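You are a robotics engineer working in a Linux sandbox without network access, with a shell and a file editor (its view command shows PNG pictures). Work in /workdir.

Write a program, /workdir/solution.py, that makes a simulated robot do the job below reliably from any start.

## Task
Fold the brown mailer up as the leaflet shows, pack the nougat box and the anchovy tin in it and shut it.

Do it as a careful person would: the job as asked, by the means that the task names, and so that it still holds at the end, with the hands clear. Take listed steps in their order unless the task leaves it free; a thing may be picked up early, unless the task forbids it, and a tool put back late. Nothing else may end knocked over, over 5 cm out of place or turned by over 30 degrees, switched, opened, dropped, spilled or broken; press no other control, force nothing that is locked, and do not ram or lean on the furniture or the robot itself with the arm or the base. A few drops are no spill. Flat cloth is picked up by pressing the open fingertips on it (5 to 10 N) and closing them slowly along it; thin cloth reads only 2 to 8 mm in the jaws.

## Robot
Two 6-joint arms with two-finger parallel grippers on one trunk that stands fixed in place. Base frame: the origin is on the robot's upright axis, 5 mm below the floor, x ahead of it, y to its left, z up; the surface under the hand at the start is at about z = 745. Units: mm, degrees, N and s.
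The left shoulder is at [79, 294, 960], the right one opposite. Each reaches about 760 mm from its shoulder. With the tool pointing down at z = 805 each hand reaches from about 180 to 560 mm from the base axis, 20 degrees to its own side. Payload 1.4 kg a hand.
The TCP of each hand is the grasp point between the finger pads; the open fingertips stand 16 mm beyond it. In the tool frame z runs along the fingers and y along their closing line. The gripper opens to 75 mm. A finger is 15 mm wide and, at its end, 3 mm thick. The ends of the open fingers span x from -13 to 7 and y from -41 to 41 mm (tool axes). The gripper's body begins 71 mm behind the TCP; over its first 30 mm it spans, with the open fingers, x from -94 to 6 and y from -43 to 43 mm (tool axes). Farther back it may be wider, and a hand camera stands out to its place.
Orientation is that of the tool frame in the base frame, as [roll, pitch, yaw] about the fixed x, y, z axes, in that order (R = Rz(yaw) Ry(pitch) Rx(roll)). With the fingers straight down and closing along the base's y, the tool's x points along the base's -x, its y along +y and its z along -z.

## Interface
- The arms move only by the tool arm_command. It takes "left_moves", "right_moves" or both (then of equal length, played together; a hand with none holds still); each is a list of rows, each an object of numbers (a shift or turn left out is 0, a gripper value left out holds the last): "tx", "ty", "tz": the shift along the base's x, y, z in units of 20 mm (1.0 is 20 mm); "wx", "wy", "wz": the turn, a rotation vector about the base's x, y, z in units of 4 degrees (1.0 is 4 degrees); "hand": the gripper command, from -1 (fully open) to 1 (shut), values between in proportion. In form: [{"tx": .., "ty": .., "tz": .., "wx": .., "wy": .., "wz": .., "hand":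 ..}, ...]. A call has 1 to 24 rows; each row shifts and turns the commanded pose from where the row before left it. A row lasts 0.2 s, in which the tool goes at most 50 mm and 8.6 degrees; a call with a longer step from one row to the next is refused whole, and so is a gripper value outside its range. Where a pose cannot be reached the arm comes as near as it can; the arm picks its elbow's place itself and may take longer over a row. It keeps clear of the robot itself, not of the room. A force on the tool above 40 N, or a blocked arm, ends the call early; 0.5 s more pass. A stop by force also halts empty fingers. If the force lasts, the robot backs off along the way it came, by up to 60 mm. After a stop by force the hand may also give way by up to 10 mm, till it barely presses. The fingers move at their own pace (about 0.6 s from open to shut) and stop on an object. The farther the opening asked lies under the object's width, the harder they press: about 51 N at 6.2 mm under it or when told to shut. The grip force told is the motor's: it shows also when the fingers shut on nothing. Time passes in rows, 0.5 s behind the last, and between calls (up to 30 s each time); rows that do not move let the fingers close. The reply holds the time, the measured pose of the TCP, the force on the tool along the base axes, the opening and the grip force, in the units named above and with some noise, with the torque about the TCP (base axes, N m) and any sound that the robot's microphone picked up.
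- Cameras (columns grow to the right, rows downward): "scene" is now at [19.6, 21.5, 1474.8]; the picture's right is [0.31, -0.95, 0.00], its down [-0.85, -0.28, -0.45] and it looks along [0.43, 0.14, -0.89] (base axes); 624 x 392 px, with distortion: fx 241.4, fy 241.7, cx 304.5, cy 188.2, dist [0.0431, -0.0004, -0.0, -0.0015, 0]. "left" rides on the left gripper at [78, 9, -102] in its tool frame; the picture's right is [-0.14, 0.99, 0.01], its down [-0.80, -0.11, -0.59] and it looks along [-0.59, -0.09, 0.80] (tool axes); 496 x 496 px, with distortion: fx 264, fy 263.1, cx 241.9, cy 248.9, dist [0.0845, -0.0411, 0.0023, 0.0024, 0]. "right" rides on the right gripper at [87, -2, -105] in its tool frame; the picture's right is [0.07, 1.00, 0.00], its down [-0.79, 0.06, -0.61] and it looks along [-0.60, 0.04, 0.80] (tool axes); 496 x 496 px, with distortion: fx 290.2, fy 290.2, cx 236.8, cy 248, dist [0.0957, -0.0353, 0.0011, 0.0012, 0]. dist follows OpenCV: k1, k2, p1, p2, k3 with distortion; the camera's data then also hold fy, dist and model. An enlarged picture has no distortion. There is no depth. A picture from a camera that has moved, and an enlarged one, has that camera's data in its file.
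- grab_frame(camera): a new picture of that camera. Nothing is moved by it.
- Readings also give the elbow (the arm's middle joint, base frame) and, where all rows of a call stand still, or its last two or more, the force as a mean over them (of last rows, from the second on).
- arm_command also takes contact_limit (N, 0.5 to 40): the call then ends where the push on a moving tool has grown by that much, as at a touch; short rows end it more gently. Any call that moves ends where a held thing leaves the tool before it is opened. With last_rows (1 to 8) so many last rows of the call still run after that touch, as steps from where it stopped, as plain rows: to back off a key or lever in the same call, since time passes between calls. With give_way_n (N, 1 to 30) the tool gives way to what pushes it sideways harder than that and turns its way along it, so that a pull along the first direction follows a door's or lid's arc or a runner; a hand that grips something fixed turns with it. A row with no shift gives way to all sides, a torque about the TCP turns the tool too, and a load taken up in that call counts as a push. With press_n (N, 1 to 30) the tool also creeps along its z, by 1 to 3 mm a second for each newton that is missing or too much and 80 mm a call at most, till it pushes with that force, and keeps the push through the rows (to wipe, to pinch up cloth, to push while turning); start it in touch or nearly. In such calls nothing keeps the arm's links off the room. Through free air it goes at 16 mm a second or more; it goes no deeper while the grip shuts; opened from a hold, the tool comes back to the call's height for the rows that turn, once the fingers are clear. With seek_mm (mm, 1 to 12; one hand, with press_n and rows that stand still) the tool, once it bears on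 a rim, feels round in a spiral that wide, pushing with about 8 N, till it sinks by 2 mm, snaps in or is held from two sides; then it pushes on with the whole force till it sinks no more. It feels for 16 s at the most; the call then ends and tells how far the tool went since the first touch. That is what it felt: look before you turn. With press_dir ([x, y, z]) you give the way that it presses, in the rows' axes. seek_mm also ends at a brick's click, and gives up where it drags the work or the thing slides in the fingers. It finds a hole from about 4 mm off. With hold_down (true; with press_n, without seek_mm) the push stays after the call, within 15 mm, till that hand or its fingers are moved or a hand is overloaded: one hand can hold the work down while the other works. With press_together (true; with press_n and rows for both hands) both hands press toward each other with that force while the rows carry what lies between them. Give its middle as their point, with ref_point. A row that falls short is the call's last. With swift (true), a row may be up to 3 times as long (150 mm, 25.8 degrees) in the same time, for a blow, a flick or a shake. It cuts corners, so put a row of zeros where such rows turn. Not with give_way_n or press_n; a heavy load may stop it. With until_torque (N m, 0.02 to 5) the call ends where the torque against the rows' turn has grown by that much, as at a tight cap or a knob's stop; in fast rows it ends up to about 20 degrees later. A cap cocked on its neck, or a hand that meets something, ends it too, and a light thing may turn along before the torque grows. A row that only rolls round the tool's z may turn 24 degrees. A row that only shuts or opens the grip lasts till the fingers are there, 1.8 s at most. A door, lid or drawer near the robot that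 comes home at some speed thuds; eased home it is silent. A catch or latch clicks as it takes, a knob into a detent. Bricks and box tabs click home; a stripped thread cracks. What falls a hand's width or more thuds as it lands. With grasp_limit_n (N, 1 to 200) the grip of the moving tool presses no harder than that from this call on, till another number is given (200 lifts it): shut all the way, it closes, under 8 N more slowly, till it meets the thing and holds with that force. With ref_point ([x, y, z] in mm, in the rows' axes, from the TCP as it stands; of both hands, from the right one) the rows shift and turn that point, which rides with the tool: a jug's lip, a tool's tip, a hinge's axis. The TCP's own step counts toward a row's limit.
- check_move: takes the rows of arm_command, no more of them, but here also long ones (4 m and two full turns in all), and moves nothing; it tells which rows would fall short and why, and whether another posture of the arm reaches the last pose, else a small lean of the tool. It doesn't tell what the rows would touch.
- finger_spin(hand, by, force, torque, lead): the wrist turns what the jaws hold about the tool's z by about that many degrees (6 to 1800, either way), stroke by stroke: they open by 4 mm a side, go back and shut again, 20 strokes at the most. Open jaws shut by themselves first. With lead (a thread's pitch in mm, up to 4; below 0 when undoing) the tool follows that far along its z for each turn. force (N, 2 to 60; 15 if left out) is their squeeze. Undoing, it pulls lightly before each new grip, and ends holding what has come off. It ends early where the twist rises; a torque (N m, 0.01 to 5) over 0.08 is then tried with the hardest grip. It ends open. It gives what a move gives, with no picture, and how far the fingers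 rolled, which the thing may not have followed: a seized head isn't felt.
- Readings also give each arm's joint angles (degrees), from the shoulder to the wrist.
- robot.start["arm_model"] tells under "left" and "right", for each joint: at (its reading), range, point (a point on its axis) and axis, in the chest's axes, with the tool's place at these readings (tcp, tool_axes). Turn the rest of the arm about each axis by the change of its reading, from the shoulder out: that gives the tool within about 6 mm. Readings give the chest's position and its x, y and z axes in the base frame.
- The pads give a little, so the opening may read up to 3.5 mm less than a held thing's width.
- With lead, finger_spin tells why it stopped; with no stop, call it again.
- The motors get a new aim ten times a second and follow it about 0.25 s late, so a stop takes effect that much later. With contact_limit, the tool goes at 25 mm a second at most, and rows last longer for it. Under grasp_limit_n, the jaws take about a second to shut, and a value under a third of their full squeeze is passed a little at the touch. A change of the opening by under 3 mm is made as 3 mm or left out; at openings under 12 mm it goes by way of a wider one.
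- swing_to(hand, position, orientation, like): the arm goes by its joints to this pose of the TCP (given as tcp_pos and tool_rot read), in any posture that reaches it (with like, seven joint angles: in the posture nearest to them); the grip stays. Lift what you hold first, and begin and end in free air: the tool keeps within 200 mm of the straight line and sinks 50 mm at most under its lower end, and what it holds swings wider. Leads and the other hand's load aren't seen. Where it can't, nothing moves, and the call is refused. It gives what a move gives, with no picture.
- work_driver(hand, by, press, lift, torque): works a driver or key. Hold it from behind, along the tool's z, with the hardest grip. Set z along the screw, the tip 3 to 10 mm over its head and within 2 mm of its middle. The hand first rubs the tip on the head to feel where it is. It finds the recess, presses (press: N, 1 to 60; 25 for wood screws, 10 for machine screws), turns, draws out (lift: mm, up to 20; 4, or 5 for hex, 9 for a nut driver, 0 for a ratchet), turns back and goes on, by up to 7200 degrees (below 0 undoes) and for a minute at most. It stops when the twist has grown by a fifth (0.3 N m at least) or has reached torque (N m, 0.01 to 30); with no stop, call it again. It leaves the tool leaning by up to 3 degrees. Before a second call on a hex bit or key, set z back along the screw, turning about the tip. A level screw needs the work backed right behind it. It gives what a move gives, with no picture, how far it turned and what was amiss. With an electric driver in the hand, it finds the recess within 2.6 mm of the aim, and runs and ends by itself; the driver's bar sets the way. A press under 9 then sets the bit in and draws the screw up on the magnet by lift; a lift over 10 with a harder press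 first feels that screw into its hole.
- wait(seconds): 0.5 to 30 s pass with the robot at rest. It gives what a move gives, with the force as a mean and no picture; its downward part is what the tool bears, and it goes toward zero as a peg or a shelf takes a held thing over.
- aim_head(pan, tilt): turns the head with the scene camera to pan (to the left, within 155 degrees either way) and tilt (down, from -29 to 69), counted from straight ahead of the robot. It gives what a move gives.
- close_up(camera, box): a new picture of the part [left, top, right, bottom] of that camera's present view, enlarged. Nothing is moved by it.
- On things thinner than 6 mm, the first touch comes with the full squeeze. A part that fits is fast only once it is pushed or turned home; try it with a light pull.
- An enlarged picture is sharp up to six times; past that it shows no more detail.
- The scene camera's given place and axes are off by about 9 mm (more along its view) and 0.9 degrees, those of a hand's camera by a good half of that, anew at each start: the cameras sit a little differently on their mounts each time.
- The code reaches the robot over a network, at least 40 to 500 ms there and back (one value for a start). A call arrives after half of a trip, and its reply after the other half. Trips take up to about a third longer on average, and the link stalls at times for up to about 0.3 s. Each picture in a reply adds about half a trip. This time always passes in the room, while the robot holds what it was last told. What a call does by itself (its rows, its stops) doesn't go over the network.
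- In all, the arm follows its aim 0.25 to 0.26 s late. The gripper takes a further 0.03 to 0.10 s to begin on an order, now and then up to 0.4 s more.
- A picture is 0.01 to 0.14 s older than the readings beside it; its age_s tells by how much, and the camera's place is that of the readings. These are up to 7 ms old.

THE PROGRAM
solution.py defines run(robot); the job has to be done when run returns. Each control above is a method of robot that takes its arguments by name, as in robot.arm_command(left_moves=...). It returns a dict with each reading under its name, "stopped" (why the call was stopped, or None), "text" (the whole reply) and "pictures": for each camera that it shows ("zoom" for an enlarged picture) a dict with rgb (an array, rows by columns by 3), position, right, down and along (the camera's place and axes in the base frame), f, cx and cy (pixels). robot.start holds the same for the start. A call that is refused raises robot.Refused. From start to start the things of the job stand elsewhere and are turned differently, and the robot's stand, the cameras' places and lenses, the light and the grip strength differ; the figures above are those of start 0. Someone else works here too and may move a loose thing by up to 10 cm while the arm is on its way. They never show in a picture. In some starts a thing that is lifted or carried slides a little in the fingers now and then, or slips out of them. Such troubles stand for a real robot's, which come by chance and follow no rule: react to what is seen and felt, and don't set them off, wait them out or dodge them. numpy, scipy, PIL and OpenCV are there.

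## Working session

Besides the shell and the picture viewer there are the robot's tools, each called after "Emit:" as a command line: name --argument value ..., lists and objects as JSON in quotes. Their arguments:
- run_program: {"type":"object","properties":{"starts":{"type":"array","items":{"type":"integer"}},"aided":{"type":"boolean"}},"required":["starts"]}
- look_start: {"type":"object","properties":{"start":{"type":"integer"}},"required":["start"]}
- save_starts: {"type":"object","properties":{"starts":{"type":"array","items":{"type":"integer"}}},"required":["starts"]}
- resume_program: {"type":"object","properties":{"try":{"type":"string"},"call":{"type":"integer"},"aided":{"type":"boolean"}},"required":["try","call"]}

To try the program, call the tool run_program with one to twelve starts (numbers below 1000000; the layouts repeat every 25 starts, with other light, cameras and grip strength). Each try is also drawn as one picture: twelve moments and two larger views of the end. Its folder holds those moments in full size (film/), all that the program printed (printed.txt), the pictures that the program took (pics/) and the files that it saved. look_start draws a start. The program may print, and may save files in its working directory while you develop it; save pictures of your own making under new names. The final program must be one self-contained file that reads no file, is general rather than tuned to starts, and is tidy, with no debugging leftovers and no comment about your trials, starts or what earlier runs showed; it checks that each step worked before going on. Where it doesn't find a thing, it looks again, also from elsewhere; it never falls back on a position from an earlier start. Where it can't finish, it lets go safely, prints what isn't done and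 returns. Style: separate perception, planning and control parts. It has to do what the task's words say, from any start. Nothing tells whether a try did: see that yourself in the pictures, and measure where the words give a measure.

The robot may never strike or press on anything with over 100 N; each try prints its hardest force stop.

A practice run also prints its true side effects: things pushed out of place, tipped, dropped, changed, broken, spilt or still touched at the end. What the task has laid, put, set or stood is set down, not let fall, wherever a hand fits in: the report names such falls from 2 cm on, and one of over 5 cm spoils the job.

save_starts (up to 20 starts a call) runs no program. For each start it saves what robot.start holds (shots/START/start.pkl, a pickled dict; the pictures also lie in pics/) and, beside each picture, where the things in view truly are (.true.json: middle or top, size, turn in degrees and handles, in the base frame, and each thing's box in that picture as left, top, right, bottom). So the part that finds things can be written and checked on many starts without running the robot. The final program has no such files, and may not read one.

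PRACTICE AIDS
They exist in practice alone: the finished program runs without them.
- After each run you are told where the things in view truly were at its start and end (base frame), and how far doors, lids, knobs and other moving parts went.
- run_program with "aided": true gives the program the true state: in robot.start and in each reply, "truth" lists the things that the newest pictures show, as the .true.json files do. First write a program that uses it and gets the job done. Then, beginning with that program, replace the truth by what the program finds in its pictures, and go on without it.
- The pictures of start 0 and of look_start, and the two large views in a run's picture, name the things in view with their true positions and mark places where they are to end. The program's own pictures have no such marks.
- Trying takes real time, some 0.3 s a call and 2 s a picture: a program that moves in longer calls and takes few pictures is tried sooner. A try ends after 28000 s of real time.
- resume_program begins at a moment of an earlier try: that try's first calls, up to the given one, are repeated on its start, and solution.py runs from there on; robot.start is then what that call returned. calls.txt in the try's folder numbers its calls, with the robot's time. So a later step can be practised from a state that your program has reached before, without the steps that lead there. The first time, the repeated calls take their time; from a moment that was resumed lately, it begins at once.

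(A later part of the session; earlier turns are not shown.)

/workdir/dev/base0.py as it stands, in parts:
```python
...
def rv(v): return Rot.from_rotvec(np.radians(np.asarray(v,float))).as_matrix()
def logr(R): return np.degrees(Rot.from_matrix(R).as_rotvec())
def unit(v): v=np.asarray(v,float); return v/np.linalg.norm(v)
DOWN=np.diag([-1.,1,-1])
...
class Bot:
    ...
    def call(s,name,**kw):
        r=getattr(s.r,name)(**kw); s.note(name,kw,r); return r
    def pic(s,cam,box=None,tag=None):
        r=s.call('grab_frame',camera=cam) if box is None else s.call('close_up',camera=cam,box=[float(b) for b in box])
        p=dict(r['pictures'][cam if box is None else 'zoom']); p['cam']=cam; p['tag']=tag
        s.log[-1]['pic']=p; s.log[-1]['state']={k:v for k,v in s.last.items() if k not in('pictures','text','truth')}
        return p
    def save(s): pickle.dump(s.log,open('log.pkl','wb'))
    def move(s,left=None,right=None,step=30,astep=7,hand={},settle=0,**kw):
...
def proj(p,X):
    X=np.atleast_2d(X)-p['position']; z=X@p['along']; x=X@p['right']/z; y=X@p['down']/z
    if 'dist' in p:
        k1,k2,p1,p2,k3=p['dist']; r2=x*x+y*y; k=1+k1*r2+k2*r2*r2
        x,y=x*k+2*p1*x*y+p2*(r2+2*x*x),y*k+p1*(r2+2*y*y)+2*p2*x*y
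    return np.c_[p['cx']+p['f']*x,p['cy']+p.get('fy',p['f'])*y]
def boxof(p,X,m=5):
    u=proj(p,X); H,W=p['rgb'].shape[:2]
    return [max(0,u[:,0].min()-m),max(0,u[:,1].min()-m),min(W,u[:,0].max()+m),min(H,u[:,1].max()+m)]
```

```bash
cd /workdir; cat runs/*start12/printed.txt | cut -c1-400
```

```text
1.506958246231079 time_s: 2.8
left_tcp_pos: [320.7, 203.7, 949.7]
left_tool_rot: [-179.9, -1.1, 178.8]
left_ft_force: [-3.0, 2.0, -1.0]
left_torque: [0.01, 0.11, -0.05]
left_grip_width: 0.0
left_grip_force: 41.4
left_joint angles: [17.5, 11.7, 0.0, 98.7, 70.6, 89.6, 16.3]
left_elbow: [130.2, 278.1, 1217.9]
right_tcp_pos: [322.2, -204.9, 950.3]
right_tool_rot: [179.8, -1.0, -178.5]
right_ft_force: [-3.6, -0.6, -1.1]
right_torque: [-0.05, 0.03, 0.07]
right_grip_width: 75.0
right_grip_force: 0.1
right_joint angles: [17.2, 11.8, 0.0, 98.4, 70.7, 89.6, 15.7]
right_elbow: [131.0, -278.0, 1218.1]
left joints allow a turn about the tool's z of: [140.0, -100.0]
right joints allow a turn about the tool's z of: [100.0, -140.0]
chest position: [-0.0, 0.0, 960.1]
chest axes: [[1.0, 0.0, 0.0], [0.0, 1.0, 0.0], [0.0, 0.0, 1.0]]
head pan, tilt: [6.9, 59.3] ['stopped', 'text', 'time_s', 'left_tcp_pos', 'left_tool_rot', 'left_ft_force', 'left_torque', 'left_grip_width', 'left_grip_force', 'left_joint angles', 'left_elbow', 'right_tcp_pos', 'right_tool_rot', 'right_ft_force', 'right_torque', 'right_grip_width', 'right_grip_force', 'right_joint angles', 'right_elbow', "left joints allow a turn about the tool's z of", "right j
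 left t 2.8 p [320.7 203.7 949.7] err [-9.3  3.7 -0.3] [-0.1  1.1 -1.2] F [-3.0, 2.0, -1.0] w 0.0
 right t 2.8 p [ 322.2 -204.9  950.3] err [-7.8 -4.9  0.3] [0.2 1.  1.5] F [-3.6, -0.6, -1.1] w 75.0
0.5648505687713623 left t 3.9 p [321.8 202.  950.1] err [-8.2  2.   0.1] [-0.1  0.9  0.1] F [-4.8, 1.1, -2.0] w 0.0
0.6023256778717041 left t 5.1 p [321.8 202.  950.1] err [-8.2  2.   0.1] [-0.1  0.9  0.1] F [-4.3, 1.2, -2.0] w 0.0
0.8083500862121582 left t 6.3 p [321.8 202.  950.1] err [-8.2  2.   0.1] [-0.1  0.9  0.1] F [-4.0, 1.4, -1.1] w 0.0
0.5988540649414062 left t 7.4 p [324.3 201.2 950.5] err [-7.7  1.2  0.5] [-0.2  0.7  0.1] F [-3.9, 2.1, -0.5] w 0.0
0.5795786380767822 left t 8.6 p [324.9 201.4 949.8] err [-9.1  1.4 -0.2] [-0.1  0.8  0.1] F [-4.6, 2.2, -1.7] w 0.0
0.6061477661132812 left t 9.8 p [328.3 200.7 950.3] err [-7.7  0.7  0.3] [-0.2  0.6  0.2] F [-3.6, 1.2, -1.5] w 0.0
0.6069645881652832 left t 10.9 p [329.7 200.9 949.9] err [-8.3  0.9 -0.1] [-0.2  0.7  0.3] F [-4.5, 0.8, -1.7] w 0.0
0.8518109321594238 left t 12.1 p [331.6 200.4 949.5] err [-8.4  0.4 -0.5] [-0.2  0.7  0.3] F [-4.1, 1.0, -0.7] w 0.0
0.6087760925292969 left t 13.2 p [334.6 199.4 950.1] err [-7.4 -0.6  0.1] [-0.2  0.4  0.3] F [-4.1, 1.5, -1.6] w 0.0
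0.5957553386688232 left t 14.4 p [338.  198.1 950.3] err [-6.  -1.9  0.3] [-0.3  0.2  0.3] F [-4.3, 1.7, -1.6] w 0.0
0.5687990188598633 left t 15.5 p [340.6 197.7 950.7] err [-5.4 -2.3  0.7] [-0.4 -0.   0.2] F [-3.8, -0.2, -1.9] w 0.0
0.6544930934906006 left t 16.8 p [340.7 197.8 950.7] err [-3.3 -2.2  0.7] [-0.4 -0.   0.2] F [-2.4, -1.1, -1.1] w 0.0
0.8599579334259033 left t 17.9 p [340.6 197.8 950.7] err [-1.4 -2.2  0.7] [-0.4 -0.   0.2] F [0.0, -0.4, -0.5] w 0.0
0.6018462181091309 left t 19.1 p [340.6 197.8 950.7] err [ 0.6 -2.2  0.7] [-0.4 -0.   0.2] F [0.4, -0.6, 0.3] w 0.0
0.5988433361053467 left t 20.2 p [340.5 197.8 950.6] err [ 2.5 -2.2  0.6] [-0.4 -0.   0.2] F [2.3, -1.1, 1.7] w 0.0
0.6269452571868896 left t 21.4 p [338.2 198.1 948.6] err [ 2.2 -1.9 -1.4] [-0.2  0.4  0.1] F [3.3, -1.4, 0.9] w 0.0
0.6059839725494385 left t 22.5 p [336.3 198.8 947.1] err [ 2.3 -1.2 -2.9] [-0.1  0.8  0.1] F [3.9, -1.5, 1.4] w 0.0
0.8337912559509277 left t 23.7 p [333.4 198.9 947.1] err [ 1.4 -1.1 -2.9] [-0.1  1.   0. ] F [3.9, -1.7, 0.9] w 0.0
0.6171555519104004 left t 24.9 p [331.6 199.4 948.3] err [ 1.6 -0.6 -1.7] [-0.1  0.8  0. ] F [4.1, -1.4, 1.5] w 0.0
0.5883646011352539 left t 26.1 p [330.1 199.6 948.1] err [ 2.1 -0.4 -1.9] [-0.1  0.9 -0.1] F [3.7, -1.2, 0.0] w 0.0
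0.6182117462158203 left t 27.3 p [326.2 200.9 947.1] err [ 0.2  0.9 -2.9] [-0.   1.2 -0. ] F [4.0, 0.3, 0.6] w 0.0
0.5978174209594727 left t 28.5 p [326.3 200.8 947. ] err [ 0.3  0.8 -5. ] [-0.   1.2 -0. ] F [2.8, 0.4, 0.5] w 0.0
0.7792880535125732 left t 29.6 p [326.3 200.8 947.1] err [ 0.3  0.8 -6.9] [-0.   1.2  0.1] F [1.6, -0.5, -0.2] w 0.0
0.6041028499603271 left t 30.8 p [326.  200.8 948.5] err [ 0.   0.8 -7.5] [-0.1  1.   0.1] F [1.6, -0.4, -1.4] w 0.0
0.5690011978149414 left t 32.0 p [324.9 201.2 949.3] err [-1.1  1.2 -8.7] [-0.   1.1  0.2] F [1.4, 0.5, -1.1] w 0.0
0.5894370079040527 left t 33.1 p [323.1 201.8 949.7] err [ -2.9   1.8 -10.3] [0.1 1.6 0.2] F [0.2, 1.2, -2.9] w 0.0
0.5580523014068604 left t 34.3 p [324.5 201.2 953. ] err [-1.5  1.2 -9. ] [-0.   1.3  0.2] F [-1.0, 0.8, -2.2] w 0.0
0.8026154041290283 left t 35.5 p [324.9 201.4 954.6] err [-1.1  1.4 -9.4] [-0.   1.3  0.2] F [-0.5, 0.1, -2.6] w 0.0
0.5597491264343262 left t 36.6 p [324.2 201.2 956.3] err [-1.8  1.2 -9.7] [0.1 1.5 0.2] F [-0.2, -0.1, -2.1] w 0.0
0.5702900886535645 left t 37.8 p [323.8 201.3 956.3] err [-2.2  1.3 -7.7] [0.1 1.5 0.2] F [0.2, -0.2, -1.4] w 0.0
0.5729508399963379 left t 38.9 p [324.  201.2 956.2] err [-2.   1.2 -5.8] [0.1 1.5 0.2] F [2.5, -0.5, -0.4] w 0.0
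0.554293155670166 left t 40.1 p [324.5 201.1 956.1] err [-1.5  1.1 -3.9] [-0.   1.4  0.2] F [2.2, -0.5, 0.7] w 0.0
0.8227956295013428 left t 41.2 p [326.4 200.6 955.5] err [ 0.4  0.6 -2.5] [-0.1  0.9  0.2] F [4.2, -0.2, 1.7] w 0.0
0.5570061206817627 left t 42.4 p [326.1 200.6 954. ] err [ 0.1  0.6 -2. ] [-0.1  0.9  0.2] F [3.6, -0.5, 1.2] w 0.0
0.5802814960479736 left t 43.5 p [326.3 200.8 953. ] err [ 0.3  0.8 -1. ] [-0.1  0.9  0.2] F [3.9, -0.3, 1.2] w 0.0
0.5993251800537109 left t 44.7 p [325.5 201.2 950.1] err [-0.5  1.2 -1.9] [-0.1  1.   0.2] F [4.4, -0.9, 1.6] w 0.0
0.8055226802825928 left t 45.9 p [325.3 201.  947.8] err [-0.7  1.  -2.2] [-0.1  1.   0.2] F [4.0, 0.0, 1.6] w 0.0
0.8015718460083008 left t 47.0 p [326.3 200.7 947.6] err [ 0.3  0.7 -0.4] [-0.1  0.8  0.2] F [3.9, -0.8, 2.1] w 0.0
0.6094675064086914 left t 48.3 p [325.4 201.  944.6] err [-0.6  1.  -1.4] [-0.1  0.9  0.2] F [2.7, -0.1, 1.1] w 0.0
time_s: 49.8
left_tcp_pos: [325.9, 200.7, 944.5]
left_tool_rot: [-179.8, -0.8, -179.8]
left_ft_force: [2.9, -0.6, 1.2]
left_torque: [0.01, 0.01, 0.0]
left_grip_width: 0.0
left_grip_force: 41.7
left_joint angles: [17.5, 12.7, 0.0, 98.6, 69.3, 89.6, 17.7]
left_elbow: [135.0, 275.7, 1217.1]
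right_tcp_pos: [322.8, -202.9, 950.7]
right_tool_rot: [179.8, -0.9, -179.6]
right_ft_force: [-3.8, -1.3, -1.8]
right_torque: [0.05, 0.0, 0.05]
right_grip_width: 75.0
right_grip_force: 0.0
right_joint angles: [17.4, 11.9, 0.0, 98.2, 70.6, 89.6, 17.0]
right_elbow: [131.0, -278.0, 1218.1]
chest position: [-0.0, 0.0, 960.1]
chest axes: [[1.0, 0.0, 0.0], [0.0, 1.0, 0.0], [0.0, 0.0, 1.0]]
head pan, tilt: [0.1, 58.0] []
pic 0.777320146560669 taken
 left t 57.2 p [ 332.1  -39.3 1005.5] err [2.1 0.7 5.5] [ 0.2 -0.6  0. ] F [1.4, 0.2, 3.5] w 0.0
[40.9, 10.4, 0.0, 151.6, -72.2, 77.8, 89.5] time_s: 57.2
left_tcp_pos: [332.1, -39.3, 1005.5]
left_tool_rot: [-89.8, 0.6, -143.1]
left_ft_force: [1.4, 0.2, 3.5]
left_mean force: [0.86, 0.31, 2.25]
left_torque: [0.12, 0.02, -0.01]
left_grip_widt
zoom 0.9866163730621338
 left t 59.9 p [ 332.7  -38.9 1004.3] err [2.7 1.1 4.3] [ 11.2 -14.8  -0.2] F [1.7, 0.3, 1.6] w 0.0
[41.6, 16.1, 0.0, 152.6, -78.7, 78.2, 116.4] time_s: 59.9
left_tcp_pos: [332.7, -38.9, 1004.3]
left_tool_rot: [-90.1, -26.4, -143.3]
left_ft_force: [1.7, 0.3, 1.6]
left_torque: [0.09, 0.05, -0.05]
left_grip_width: 0.0
left_grip_force: 41.4
left_
zoom 0.7125847339630127
 left t 61.7 p [ 332.9  -38.8 1005.7] err [2.9 1.2 5.7] [ 37.5 -50.4  -0.2] F [0.6, -0.1, 2.6] w 0.0
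[41.6, 16.1, 0.0, 152.6, -78.8, 78.2, 117.2] time_s: 61.7
left_tcp_pos: [332.9, -38.8, 1005.7]
left_tool_rot: [-89.9, -27.2, -143.4]
left_ft_force: [0.6, -0.1, 2.6]
left_torque: [0.09, 0.06, -0.06]
left_grip_width: 0.0
left_grip_force: 41.5
left
zoom 0.7162504196166992
 left t 64.5 p [ 332.3  -39.  1005.2] err [2.3 1.  5.2] [ 37.6 -50.3  -0.1] F [0.0, 0.4, 2.7] w 74.3
[41.8, 16.1, 0.0, 152.7, -78.9, 78.6, 117.2] time_s: 64.5
left_tcp_pos: [332.3, -39.0, 1005.2]
left_tool_rot: [-90.0, -27.2, -143.2]
left_ft_force: [0.0, 0.4, 2.7]
left_mean force: [0.9, 0.39, 2.91]
left_torque: [0.09, 0.03, -0.03]
left_grip_wid
zoom 0.9600417613983154
 left t 69.4 p [328.1 -35.8 990.2] err [-1.9  4.2 -9.8] [ 37.8 -48.7  -0.3] F [-0.1, 1.6, -4.0] w 74.3
[46.0, 1.5, 0.0, 151.5, -62.0, 83.1, 28.3] time_s: 69.4
left_tcp_pos: [328.1, -35.8, 990.2]
left_tool_rot: [-92.0, 61.6, -144.6]
left_ft_force: [-0.1, 1.6, -4.0]
left_mean force: [0.49, 1.16, -3.63]
left_torque: [-0.04, -0.01, -0.05]
left_grip
zoom 0.6497836112976074
 left t 73.1 p [327.9 -36.  992.4] err [-2.1  4.  -7.6] [ 37.8 -48.9  -0.4] F [0.3, 2.3, -1.0] w 74.3
[53.2, -0.2, 0.0, 151.3, -60.2, 90.1, -16.8] time_s: 73.1
left_tcp_pos: [327.9, -36.0, 992.4]
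left_tool_rot: [93.2, 73.2, 40.0]
left_ft_force: [0.3, 2.3, -1.0]
left_mean force: [-0.06, 1.74, -1.21]
left_torque: [-0.02, -0.01, -0.05]
left_grip_wi
zoom 0.883185863494873
 left t 76.8 p [ 331.2  -39.6 1005.1] err [1.2 0.4 5.1] [ 36.5 -49.7   0.2] F [1.7, 1.7, 2.3] w 74.3
[58.5, 4.5, 0.0, 151.6, -66.7, 95.2, -61.6] time_s: 76.8
left_tcp_pos: [331.2, -39.6, 1005.1]
left_tool_rot: [89.3, 28.4, 36.4]
left_ft_force: [1.7, 1.7, 2.3]
left_mean force: [1.04, 0.6, 2.47]
left_torque: [0.05, 0.08, -0.02]
left_grip_width: 
zoom 1.1388630867004395
 left t 79.6 p [ 331.4  -39.6 1005.4] err [1.4 0.4 5.4] [ 36.4 -49.8   0.2] F [0.2, -0.2, 1.7] w 0.0
[58.5, 4.6, 0.0, 151.6, -66.9, 95.2, -61.8] time_s: 79.6
left_tcp_pos: [331.4, -39.6, 1005.4]
left_tool_rot: [89.2, 28.3, 36.3]
left_ft_force: [0.2, -0.2, 1.7]
left_mean force: [0.43, 0.12, 2.35]
left_torque: [0.03, 0.07, -0.04]
left_grip_width
zoom 0.8357934951782227
 left t 83.1 p [ 330.2  -41.1 1002.9] err [ 0.2 -1.1  2.9] [ 14.6 -19.9  -0. ] F [-0.5, -1.0, 3.1] w 0.0
[59.1, 16.1, 0.0, 153.5, -79.9, 95.9, -114.7] time_s: 83.1
left_tcp_pos: [330.2, -41.1, 1002.9]
left_tool_rot: [89.7, -24.7, 36.9]
left_ft_force: [-0.5, -1.0, 3.1]
left_torque: [-0.08, 0.2, 0.01]
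left_grip_width: 0.0
left_grip_force: 42.3
left_jo
zoom 1.063107967376709
```

```bash
cd /workdir; cat > dev/mont.py <<'E'
import sys,pickle,glob,numpy as np,cv2
from PIL import Image
def lastrun(k=-1): return sorted(glob.glob('/workdir/runs/*'),key=lambda s:int(s.split('/')[-1].split('_')[0]))[k]
def mont(ims,cols=3,out='/workdir/dev/m.png',labels=None,scale=1):
    h=max(i.shape[0] for i in ims); w=max(i.shape[1] for i in ims); rows=-(-len(ims)//cols)
    M=np.zeros((rows*h,cols*w,3),np.uint8)
    for k,i in enumerate(ims):
        y,x=k//cols*h,k%cols*w; M[y:y+i.shape[0],x:x+i.shape[1]]=i[...,:3]
        if labels: cv2.putText(M,str(labels[k]),(x+4,y+int(16/scale)),0,0.55/scale,(255,255,0),max(1,int(round(1/scale))),cv2.LINE_AA)
    if scale!=1: M=cv2.resize(M,None,fx=scale,fy=scale,interpolation=cv2.INTER_AREA if scale<1 else cv2.INTER_CUBIC)
    Image.fromarray(M).save(out)
if __name__=='__main__':
    import re
    L=pickle.load(open(lastrun()+'/log.pkl','rb'))
    pat=sys.argv[1]; cols=int(sys.argv[2]) if len(sys.argv)>2 else 3; sc=float(sys.argv[3]) if len(sys.argv)>3 else 1
    P=[e['pic'] for e in L if 'pic' in e and e['pic']['tag'] and re.search(pat,e['pic']['tag'])]
    mont([p['rgb'] for p in P],cols,labels=[p['tag'] for p in P],scale=sc)
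E
python3 dev/mont.py g
```

```text
(no output)
```

View /workdir/dev/m.png

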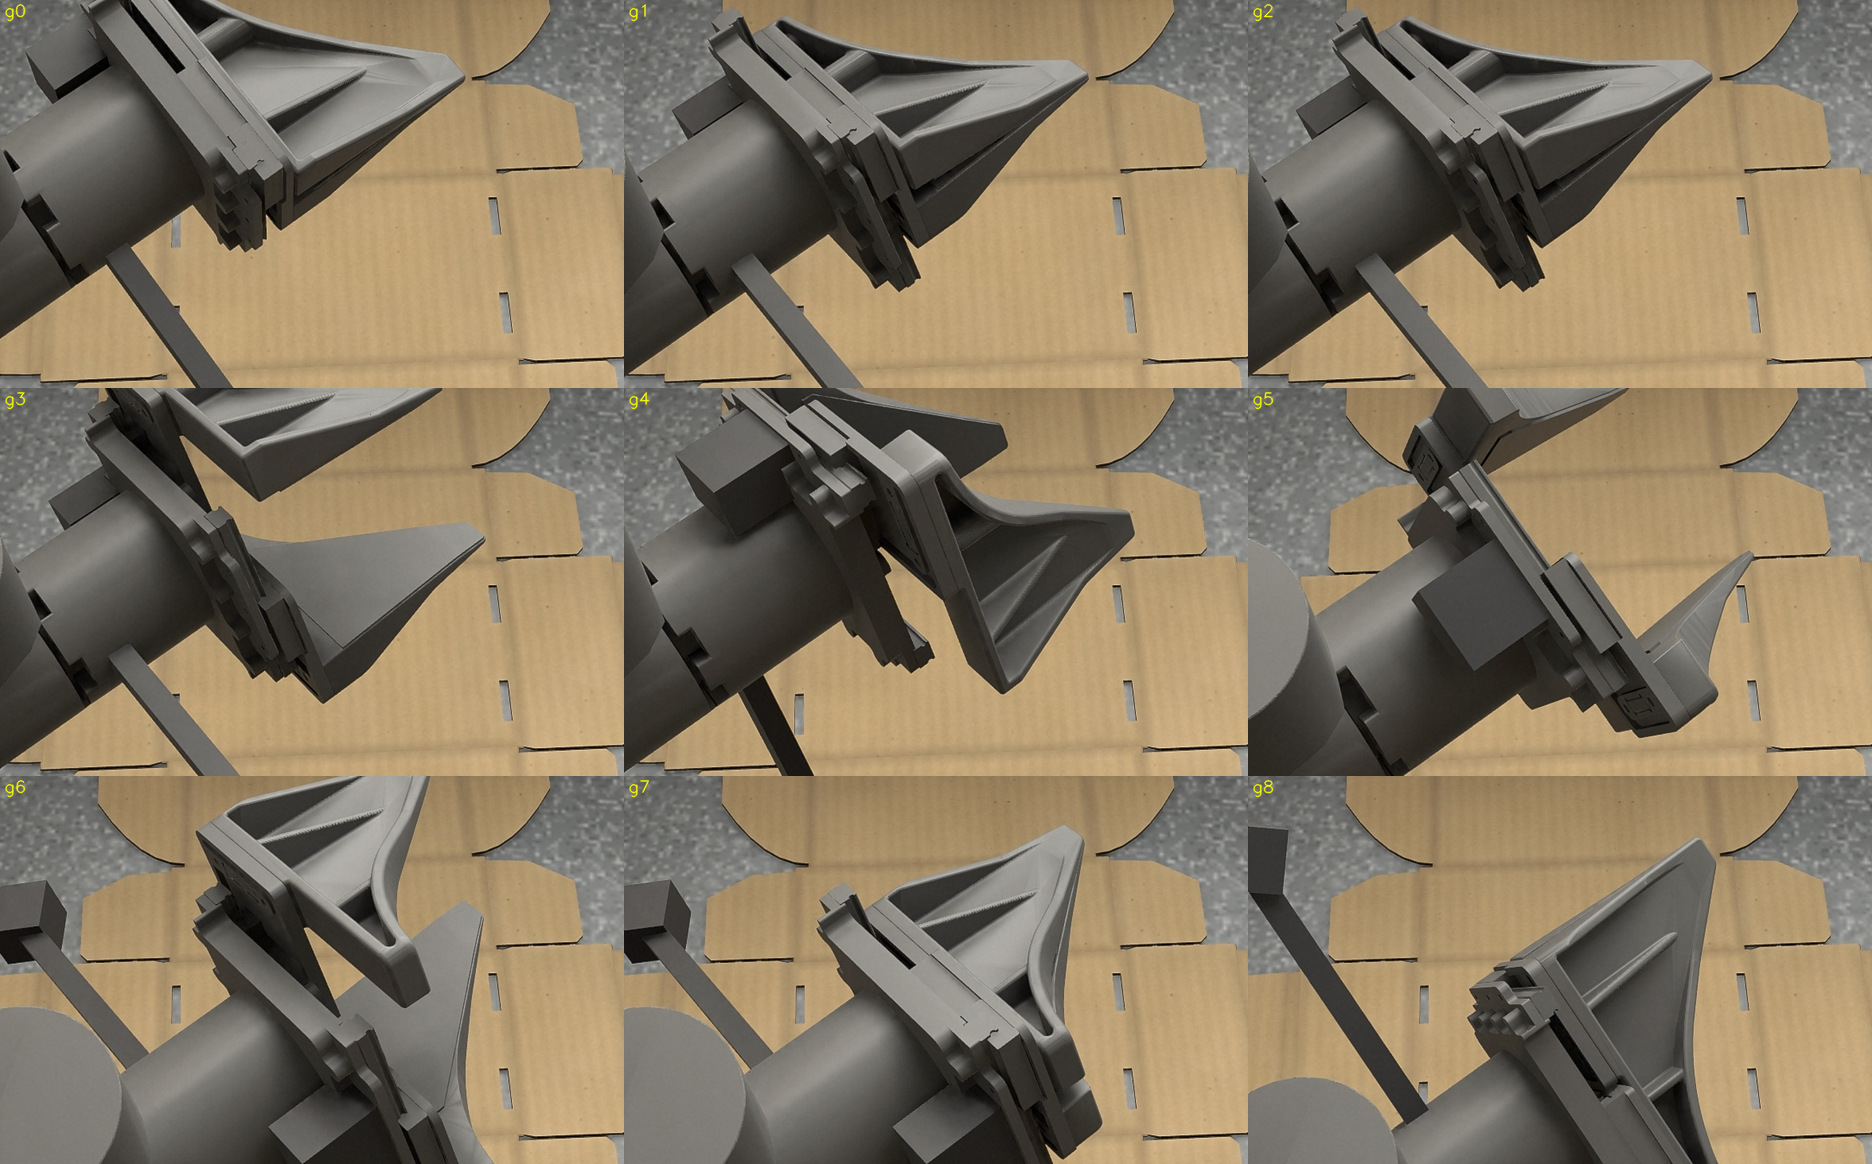

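```bash
cd /workdir; cat > dev/rect.py <<'E'
import sys; sys.path.insert(0,'dev')
from base0 import *
from scipy.optimize import least_squares
def load(n):
    p={k:(np.array(v) if isinstance(v,list) else v) for k,v in json.load(open(n+'.json')).items()}; p['rgb']=np.array(Image.open(n+'.png').convert('RGB')); return p
P=[load(f'runs/003_start1/pics/0{i}_zoom') for i in (12,13,14)]
S=4
def rect(p,c,a,z):
    R=rv([0,0,a])
    u,v=np.meshgrid(np.arange(-240*S,240*S)/S,np.arange(290*S,-130*S,-1)/S)
    X=np.c_[u.ravel(),v.ravel(),0*u.ravel()]@R.T+[*c,z]
    q=proj(p,X).reshape(*u.shape,2).astype('f4')
    return cv2.remap(p['rgb'],q[...,0],q[...,1],cv2.INTER_CUBIC)
ims=[rect(p,[480,114],-72,745.3) for p in P]
M=ims[0].copy()
for i in ims[1:]:
    m=cv2.dilate((M.sum(2)==0).astype('u1'),np.ones((15,15)))>0; M[m]=i[m]
for x in range(-240,240,20): cv2.line(M,((x+240)*S,0),((x+240)*S,9999),(0,120,255),1); cv2.putText(M,str(x),((x+240)*S,M.shape[0]-5),0,.6,(255,255,0),1)
for y in range(-120,290,20): cv2.line(M,(0,(290-y)*S),(9999,(290-y)*S),(0,120,255),1); cv2.putText(M,str(y),(0,(290-y)*S),0,.6,(255,255,0),1)
Image.fromarray(M).save('dev/m.png')
E
python3 dev/rect.py
```

```text
(no output)
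```

View /workdir/dev/m.png

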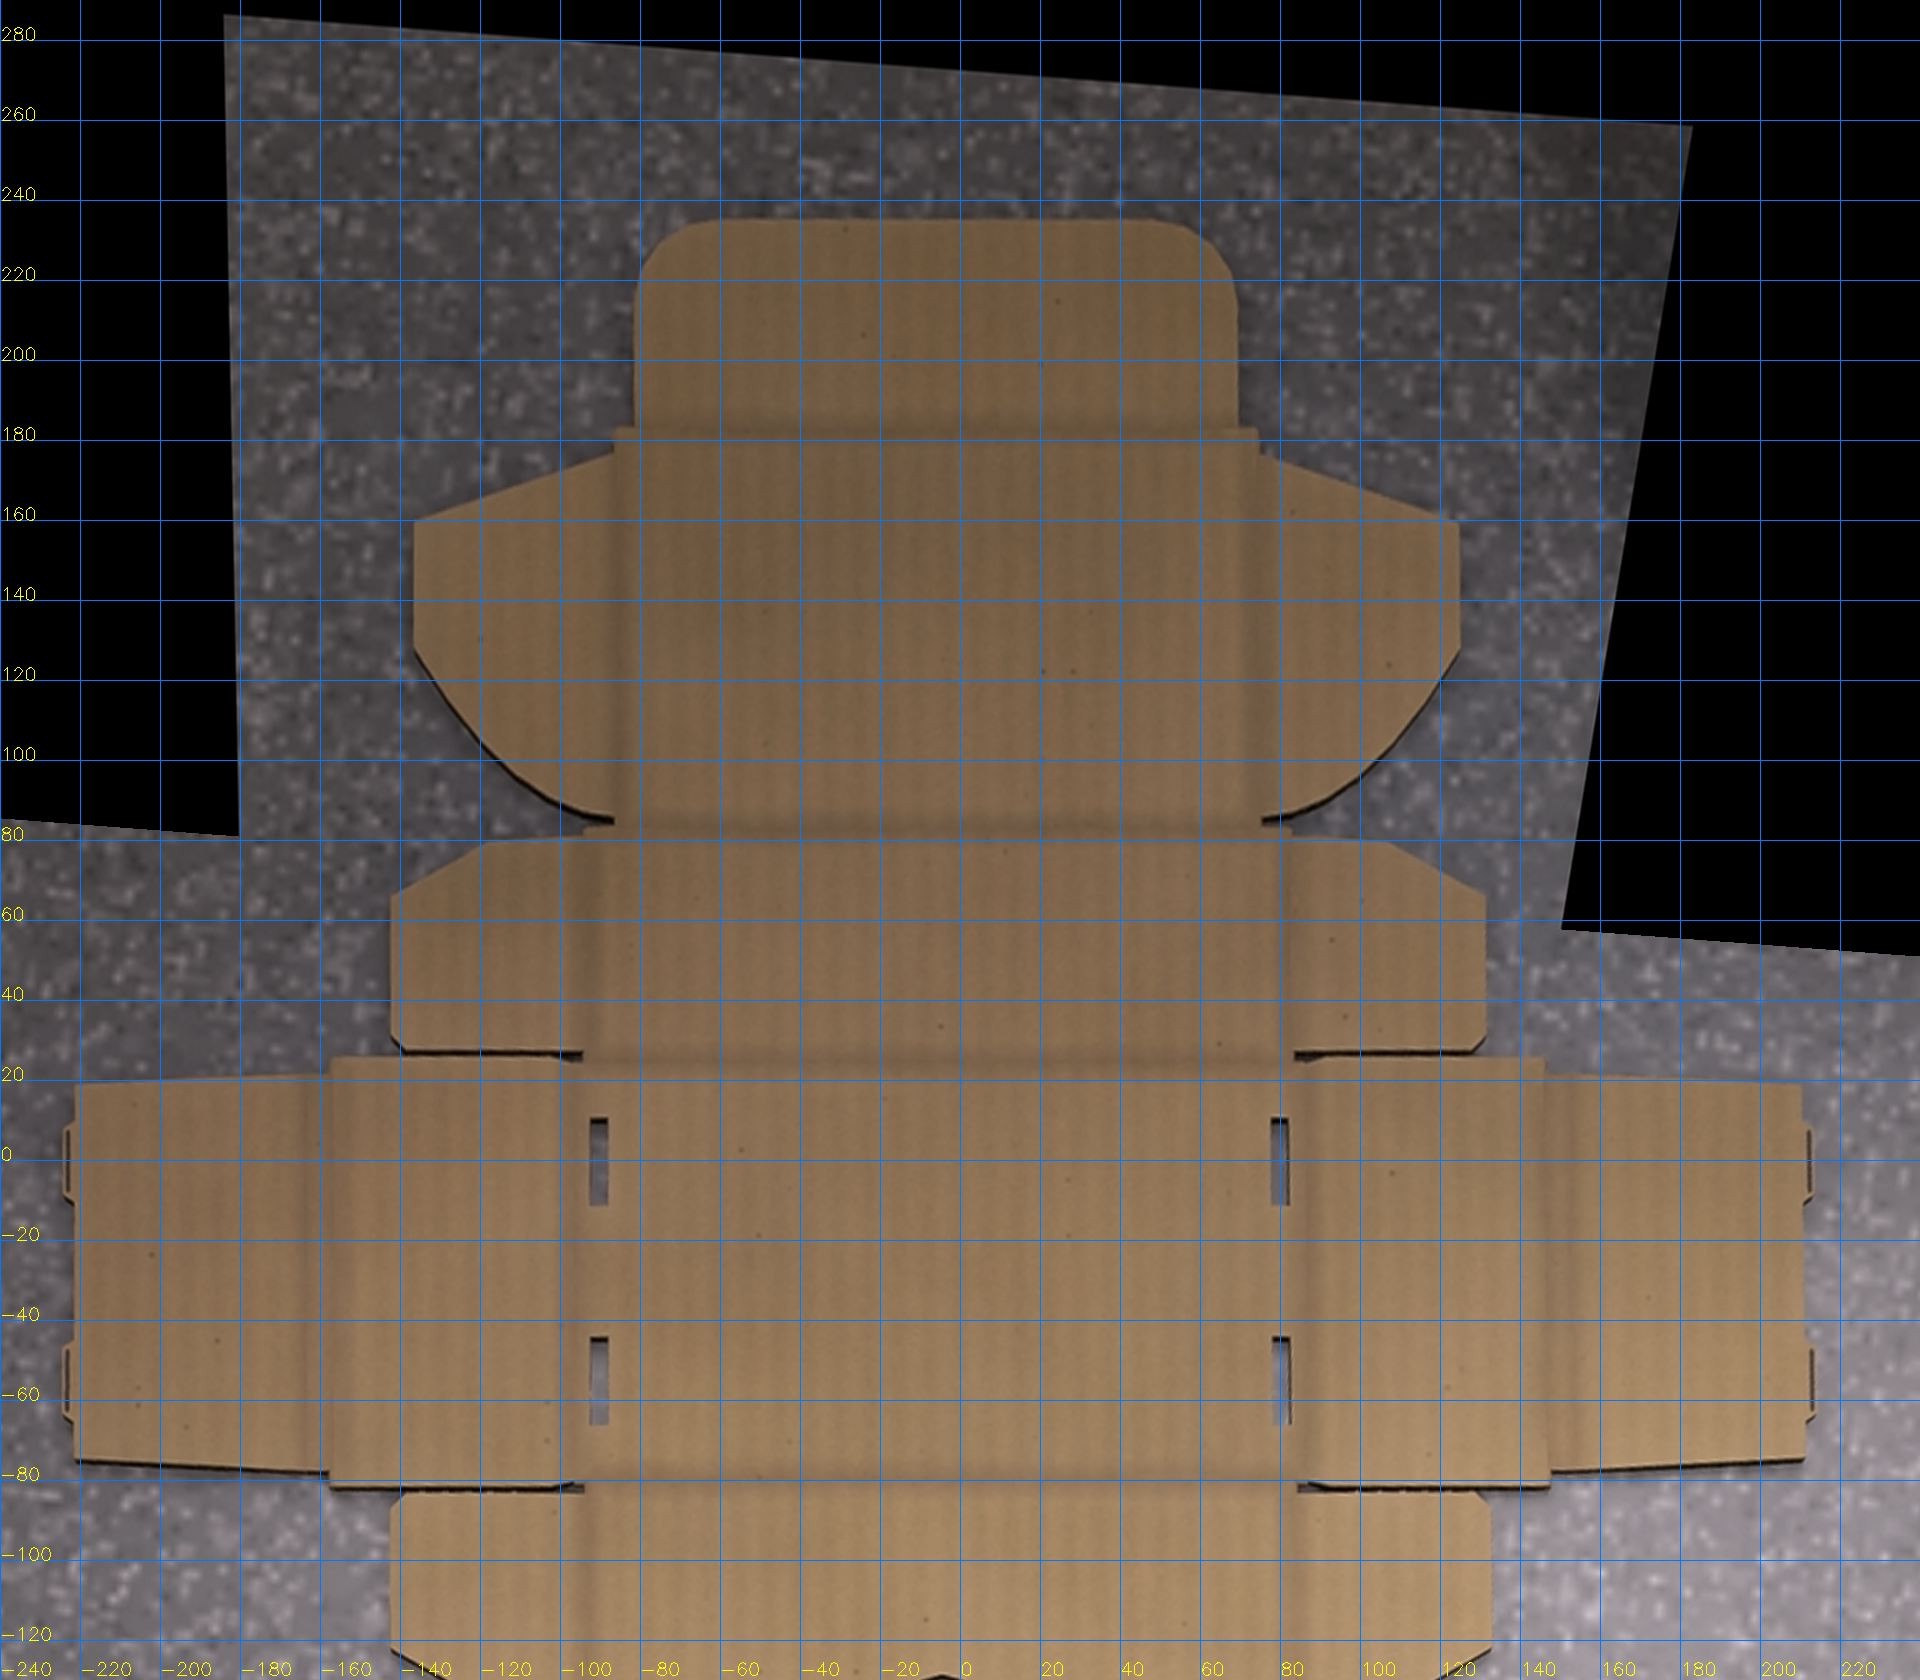

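```bash
cd /workdir; cat > dev/kin0.py <<'E'
import sys; sys.path.insert(0,'dev')
from base0 import *
np.set_printoptions(precision=2)
for h in ('left','right'):
  out=[]
  for i in range(25):
    m=pickle.load(open(f'shots/{i}/start.pkl','rb'))['arm_model'][h]
    q0=np.array([0,0,0,90,90,90,0.]); P=np.array(m['point']+[m['tcp']]); A=np.array(m['axis']); T=np.array(m['tool_axes']).T
    for j in range(6,-1,-1):
        if j==2: continue
        R=rv(unit(A[j])*(q0[j]-m['at'][j])); P[j+1:]=(P[j+1:]-P[j])@R.T+P[j]; A[j+1:]=A[j+1:]@R.T; T=R@T
    out.append(np.r_[P.ravel(),A.ravel(),T.ravel()])
  o=np.array(out); print(h); print(o.mean(0).reshape(-1,3).round(3).tolist()); print(o.std(0).max())
E
python3 dev/kin0.py
```

```text
left
[[60.0, 300.0, -40.9], [80.005, 299.98, -0.0], [80.005, 299.98, -0.0], [79.999, 299.975, 264.008], [325.012, 299.97, 324.001], [364.503, 300.007, 249.987], [325.002, 300.003, 214.696], [280.987, 299.992, 83.695], [0.0, 0.0, -1.0], [-0.0, 1.0, 0.0], [0.0, 0.0, 0.0], [-0.0, 1.0, 0.0], [-0.0, 1.0, 0.0], [1.0, 0.0, -0.0], [0.0, -0.0, 1.0], [-1.0, -0.0, -0.0], [-0.0, 1.0, 0.0], [0.0, -0.0, -1.0]]
0.04455104465731483
right
[[60.0, -300.0, -40.9], [80.007, -299.972, -0.0], [80.007, -299.972, -0.0], [80.001, -299.975, 264.002], [325.001, -299.971, 323.996], [364.501, -299.998, 249.993], [324.998, -299.993, 214.695], [280.992, -299.996, 83.689], [0.0, 0.0, 1.0], [0.0, 1.0, 0.0], [0.0, 0.0, 0.0], [0.0, 1.0, -0.0], [0.0, 1.0, 0.0], [-1.0, 0.0, 0.0], [-0.0, -0.0, -1.0], [-1.0, 0.0, -0.0], [0.0, 1.0, -0.0], [0.0, -0.0, -1.0]]
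0.038363450142864707
```

```bash
cd /workdir; cat >> dev/base0.py <<'E'
SG={'left':1,'right':-1}
def Rx(a): a=np.radians(a); c,s=np.cos(a),np.sin(a); return np.array([[1,0,0],[0,c,-s],[0,s,c]])
def Ry(a): a=np.radians(a); c,s=np.cos(a),np.sin(a); return np.array([[c,0,s],[0,1,0],[-s,0,c]])
def Rz(a): a=np.radians(a); c,s=np.cos(a),np.sin(a); return np.array([[c,-s,0],[s,c,0],[0,0,1]])
def joints(h,r):
    q=r[h+'_joint angles']; s=SG[h]; return np.array([-s*q[0],q[1],q[3],q[4],s*(q[5]-90),s*q[6]])
def fk(h,q):
    R=Rz(q[0]); p=np.array([60,300.*SG[h],960])+R@[20,0,0]
    R=R@Ry(q[1]); p=p+R@[0,0,264]
    R=R@Ry(q[2]-90); p=p+R@[245,0,60]
    R=R@Ry(q[3]-90); p=p+R@[0,0,-74]
    R=R@Rx(q[4])@Rz(q[5]); return p+R@[-44,0,-166.3],R@DOWN
def ik(h,p,R):
    W=np.asarray(p,float)-R@[44,0,166.3]-[60,300*SG[h],960]; psi=np.degrees(np.arctan2(W[1],W[0]))
    phi,al,ga=Rot.from_matrix(Rz(-psi)@R@DOWN).as_euler('YXZ',degrees=True)
    w=Rz(-psi)@W-Ry(phi)@[0,0,-74]-[20,0,0]; d=np.hypot(w[0],w[2]); L1,L2=264,np.hypot(245,60); off=np.degrees(np.arctan2(60,245))
    bend=np.degrees(np.arccos(np.clip((d*d-L1*L1-L2*L2)/2/L1/L2,-1,1)))
    q2=np.degrees(np.arctan2(w[0],w[2])-np.arctan2(L2*np.sin(np.radians(bend)),L1+L2*np.cos(np.radians(bend))))
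    q4=bend+off
    return np.array([psi,q2,q4,phi+180-q2-q4,al,ga])
def jac(h,q):
    p,R=fk(h,q); J=np.zeros((6,6))
    for i in range(6):
        d=np.zeros(6); d[i]=1e-3; p2,R2=fk(h,q+d); J[:,i]=np.r_[(p2-p)/1000,np.radians(logr(R2@R.T))]/np.radians(1e-3)
    return J
E
cat > dev/an1.py <<'E'
import sys; sys.path.insert(0,'dev')
from base0 import *
np.set_printoptions(precision=2)
L=pickle.load(open('runs/004_start12/log.pkl','rb'))
E=[];T=[]
for e in L[:43]:
    if e['call']!='arm_command': continue
    h='left'; p=np.array(e[h+'_tcp_pos']); R=Rot.from_euler('xyz',e[h+'_tool_rot'],degrees=True).as_matrix()
    q=joints(h,e); qc=ik(h,*e['cmd'][h]); tau=jac(h,q).T@np.r_[e[h+'_ft_force'],e[h+'_torque']]
    E.append(qc-q);T.append(tau)
    if len(E)%2: print(qc-q,tau,fk(h,q)[0]-p)
E=np.radians(E);T=np.array(T)
print([np.polyfit(E[:,i],-T[:,i],1) for i in range(6)])
E
python3 dev/an1.py
```

```text
[-0.17  1.16 -1.64 -0.52  0.4   1.37] [ 0.18  0.4   1.24  0.89  0.16 -0.13] [ 0.05 -0.08  0.22]
[-0.07  1.06 -1.44 -0.42  0.4   0.07] [-0.17  0.59  1.64  1.01  0.01 -0.11] [ 0.05 -0.24  0.  ]
[ 0.04  1.07 -1.35 -0.32  0.4  -0.04] [ 0.13  0.22  1.32  1.07  0.13 -0.13] [ 0.16 -0.27 -0.06]
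[ 0.05  1.21 -1.49 -0.22  0.4  -0.25] [-0.02  0.46  1.35  0.87 -0.01 -0.03] [-0.    0.06  0.23]
[ 0.15  1.24 -1.74  0.    0.4  -0.45] [-0.12  0.27  1.3   1.02 -0.09 -0.03] [ 0.3  -0.24  0.19]
[ 0.34  1.08 -1.31  0.14  0.4  -0.64] [ 0.08  0.5   1.57  1.05  0.06 -0.04] [-0.02  0.17  0.14]
[ 0.34  0.68 -0.71  0.14  0.4  -0.54] [-0.53  0.34  0.76  0.44 -0.26  0.07] [-0.14 -0.26 -0.  ]
[ 0.15 -0.16  0.26  0.    0.4  -0.35] [-0.1  -0.06 -0.19 -0.1  -0.07  0.06] [-0.08 -0.24 -0.44]
[ 0.05 -0.89  0.81 -0.22  0.4  -0.15] [-0.07 -0.27 -1.12 -0.8  -0.09  0.04] [-0.05 -0.35  0.32]
[-0.16 -1.23  0.75 -0.32  0.4   0.06] [-0.09 -0.26 -1.28 -0.93 -0.13  0.05] [0.35 0.23 0.17]
[-0.27 -1.25  0.97 -0.52  0.4   0.27] [ 0.01  0.   -1.   -0.88 -0.05  0.01] [0.06 0.13 0.07]
[-0.38 -1.11  0.08 -0.06  0.4   0.28] [ 0.35 -0.15 -0.78 -0.57  0.14 -0.05] [-0.1  0.1  0.3]
[-0.38 -1.   -0.73  0.83  0.4   0.18] [-0.03  0.29 -0.21 -0.51 -0.01 -0.06] [ 0.25  0.01 -0.28]
[-0.38 -0.87 -1.56  0.93  0.4   0.18] [ 0.31  0.73  0.61 -0.12  0.24 -0.08] [-0.    0.    0.09]
[-0.38 -1.02 -1.2   0.93  0.4   0.18] [ 0.01  0.59  0.57 -0.09  0.04  0.03] [-0.1  -0.14 -0.26]
[-0.38 -1.02 -0.8   0.33  0.4   0.18] [-0.08  0.36  0.21 -0.14 -0.06 -0.04] [ 0.36  0.17 -0.04]
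[-0.38 -0.97 -0.06 -0.37  0.4   0.18] [ 0.08 -0.14 -0.68 -0.45 -0.02  0.02] [ 0.02  0.25 -0.36]
[-0.38 -0.9   0.47 -0.47  0.4   0.18] [ 0.19 -0.29 -1.14 -0.75  0.05 -0.01] [0.3  0.16 0.02]
[-0.38 -0.71  0.28 -0.46  0.4   0.18] [ 0.21 -0.42 -1.48 -0.95  0.03  0.05] [ 0.08 -0.18  0.08]
[-0.38 -0.72  0.57 -0.66  0.4   0.18] [ 0.12 -0.53 -1.43 -0.78  0.   -0.01] [-0.18  0.15 -0.23]
[array([30.05,  0.04]), array([-13.26,  -0.16]), array([65.68,  0.52]), array([-9.07,  0.05]), array([-0.82, -0.01]), array([3.14, 0.02])]/workdir/dev/an1.py:13: RankWarning: Polyfit may be poorly conditioned
  print([np.polyfit(E[:,i],-T[:,i],1) for i in range(6)])
```

```bash
cd /workdir; cat >> dev/base0.py <<'E'
LO=np.array([-140,-88,2,-88,-88,-118.]); HI=np.array([140,118,175,88,88,118.])
def feasible(h,p,R,m=3):
    q=ik(h,p,R); return np.all(q>LO+m) and np.all(q<HI-m) and q[2]>25 and np.linalg.norm(fk(h,q)[0]-p)<0.5
PARK={h:(np.array([270,SG[h]*430,980.]),DOWN) for h in SG}
def run(robot):
    import sys,traceback
    so=sys.stdout; sys.stdout=open('out.txt','w')
    b=Bot(robot)
    try: go(b)
    except Exception: traceback.print_exc(file=so)
    finally: b.save(); sys.stdout.close(); sys.stdout=so
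E
cat > dev/exp/e2.py <<'E'
def go(b):
    m=b.truth['brown mailer']; c=np.array(m['centre']); B=Rz(m['yaw'])
    b.move(**PARK,hand={'left':1,'right':1})
    b.call('aim_head',pan=float(np.degrees(np.arctan2(c[1],c[0]))),tilt=60)
    sc=b.pic('scene',tag='scene')
    for k,(x0,x1,y0,y1) in enumerate([(-250,0,-140,90),(0,250,-140,90),(-160,160,90,300)]):
        b.pic('scene',boxof(sc,[c+B@[x,y,0] for x in(x0,x1) for y in (y0,y1)],0),tag=f'blank{k}')
    rng=np.random.default_rng(int(c[0]))
    for h in SG:
        n=0
        while n<22:
            p=c+B@[rng.uniform(-110,110)-SG[h]*30,rng.uniform(-20,120),rng.uniform(60,170)]
            R=rv([*rng.uniform(-28,28,2),0])@Rz(-SG[h]*30+rng.uniform(-80,80))@DOWN
            if not feasible(h,p,R,6): continue
            b.move(**{h:(p,R)},settle=3)
            b.pic(h,tag=f'{h}{n}')
            b.pic('scene',boxof(sc,[p+[50,70,0],p-[50,70,0]]),tag=f'tip_{h}{n}')
            n+=1
        b.move(**{h:(b.cmd[h][0]*[1,1,0]+[0,0,950],DOWN)})
        b.move(**{h:PARK[h]})
E
cat dev/base0.py dev/exp/e2.py > solution.py
```

```text
(no output)
```

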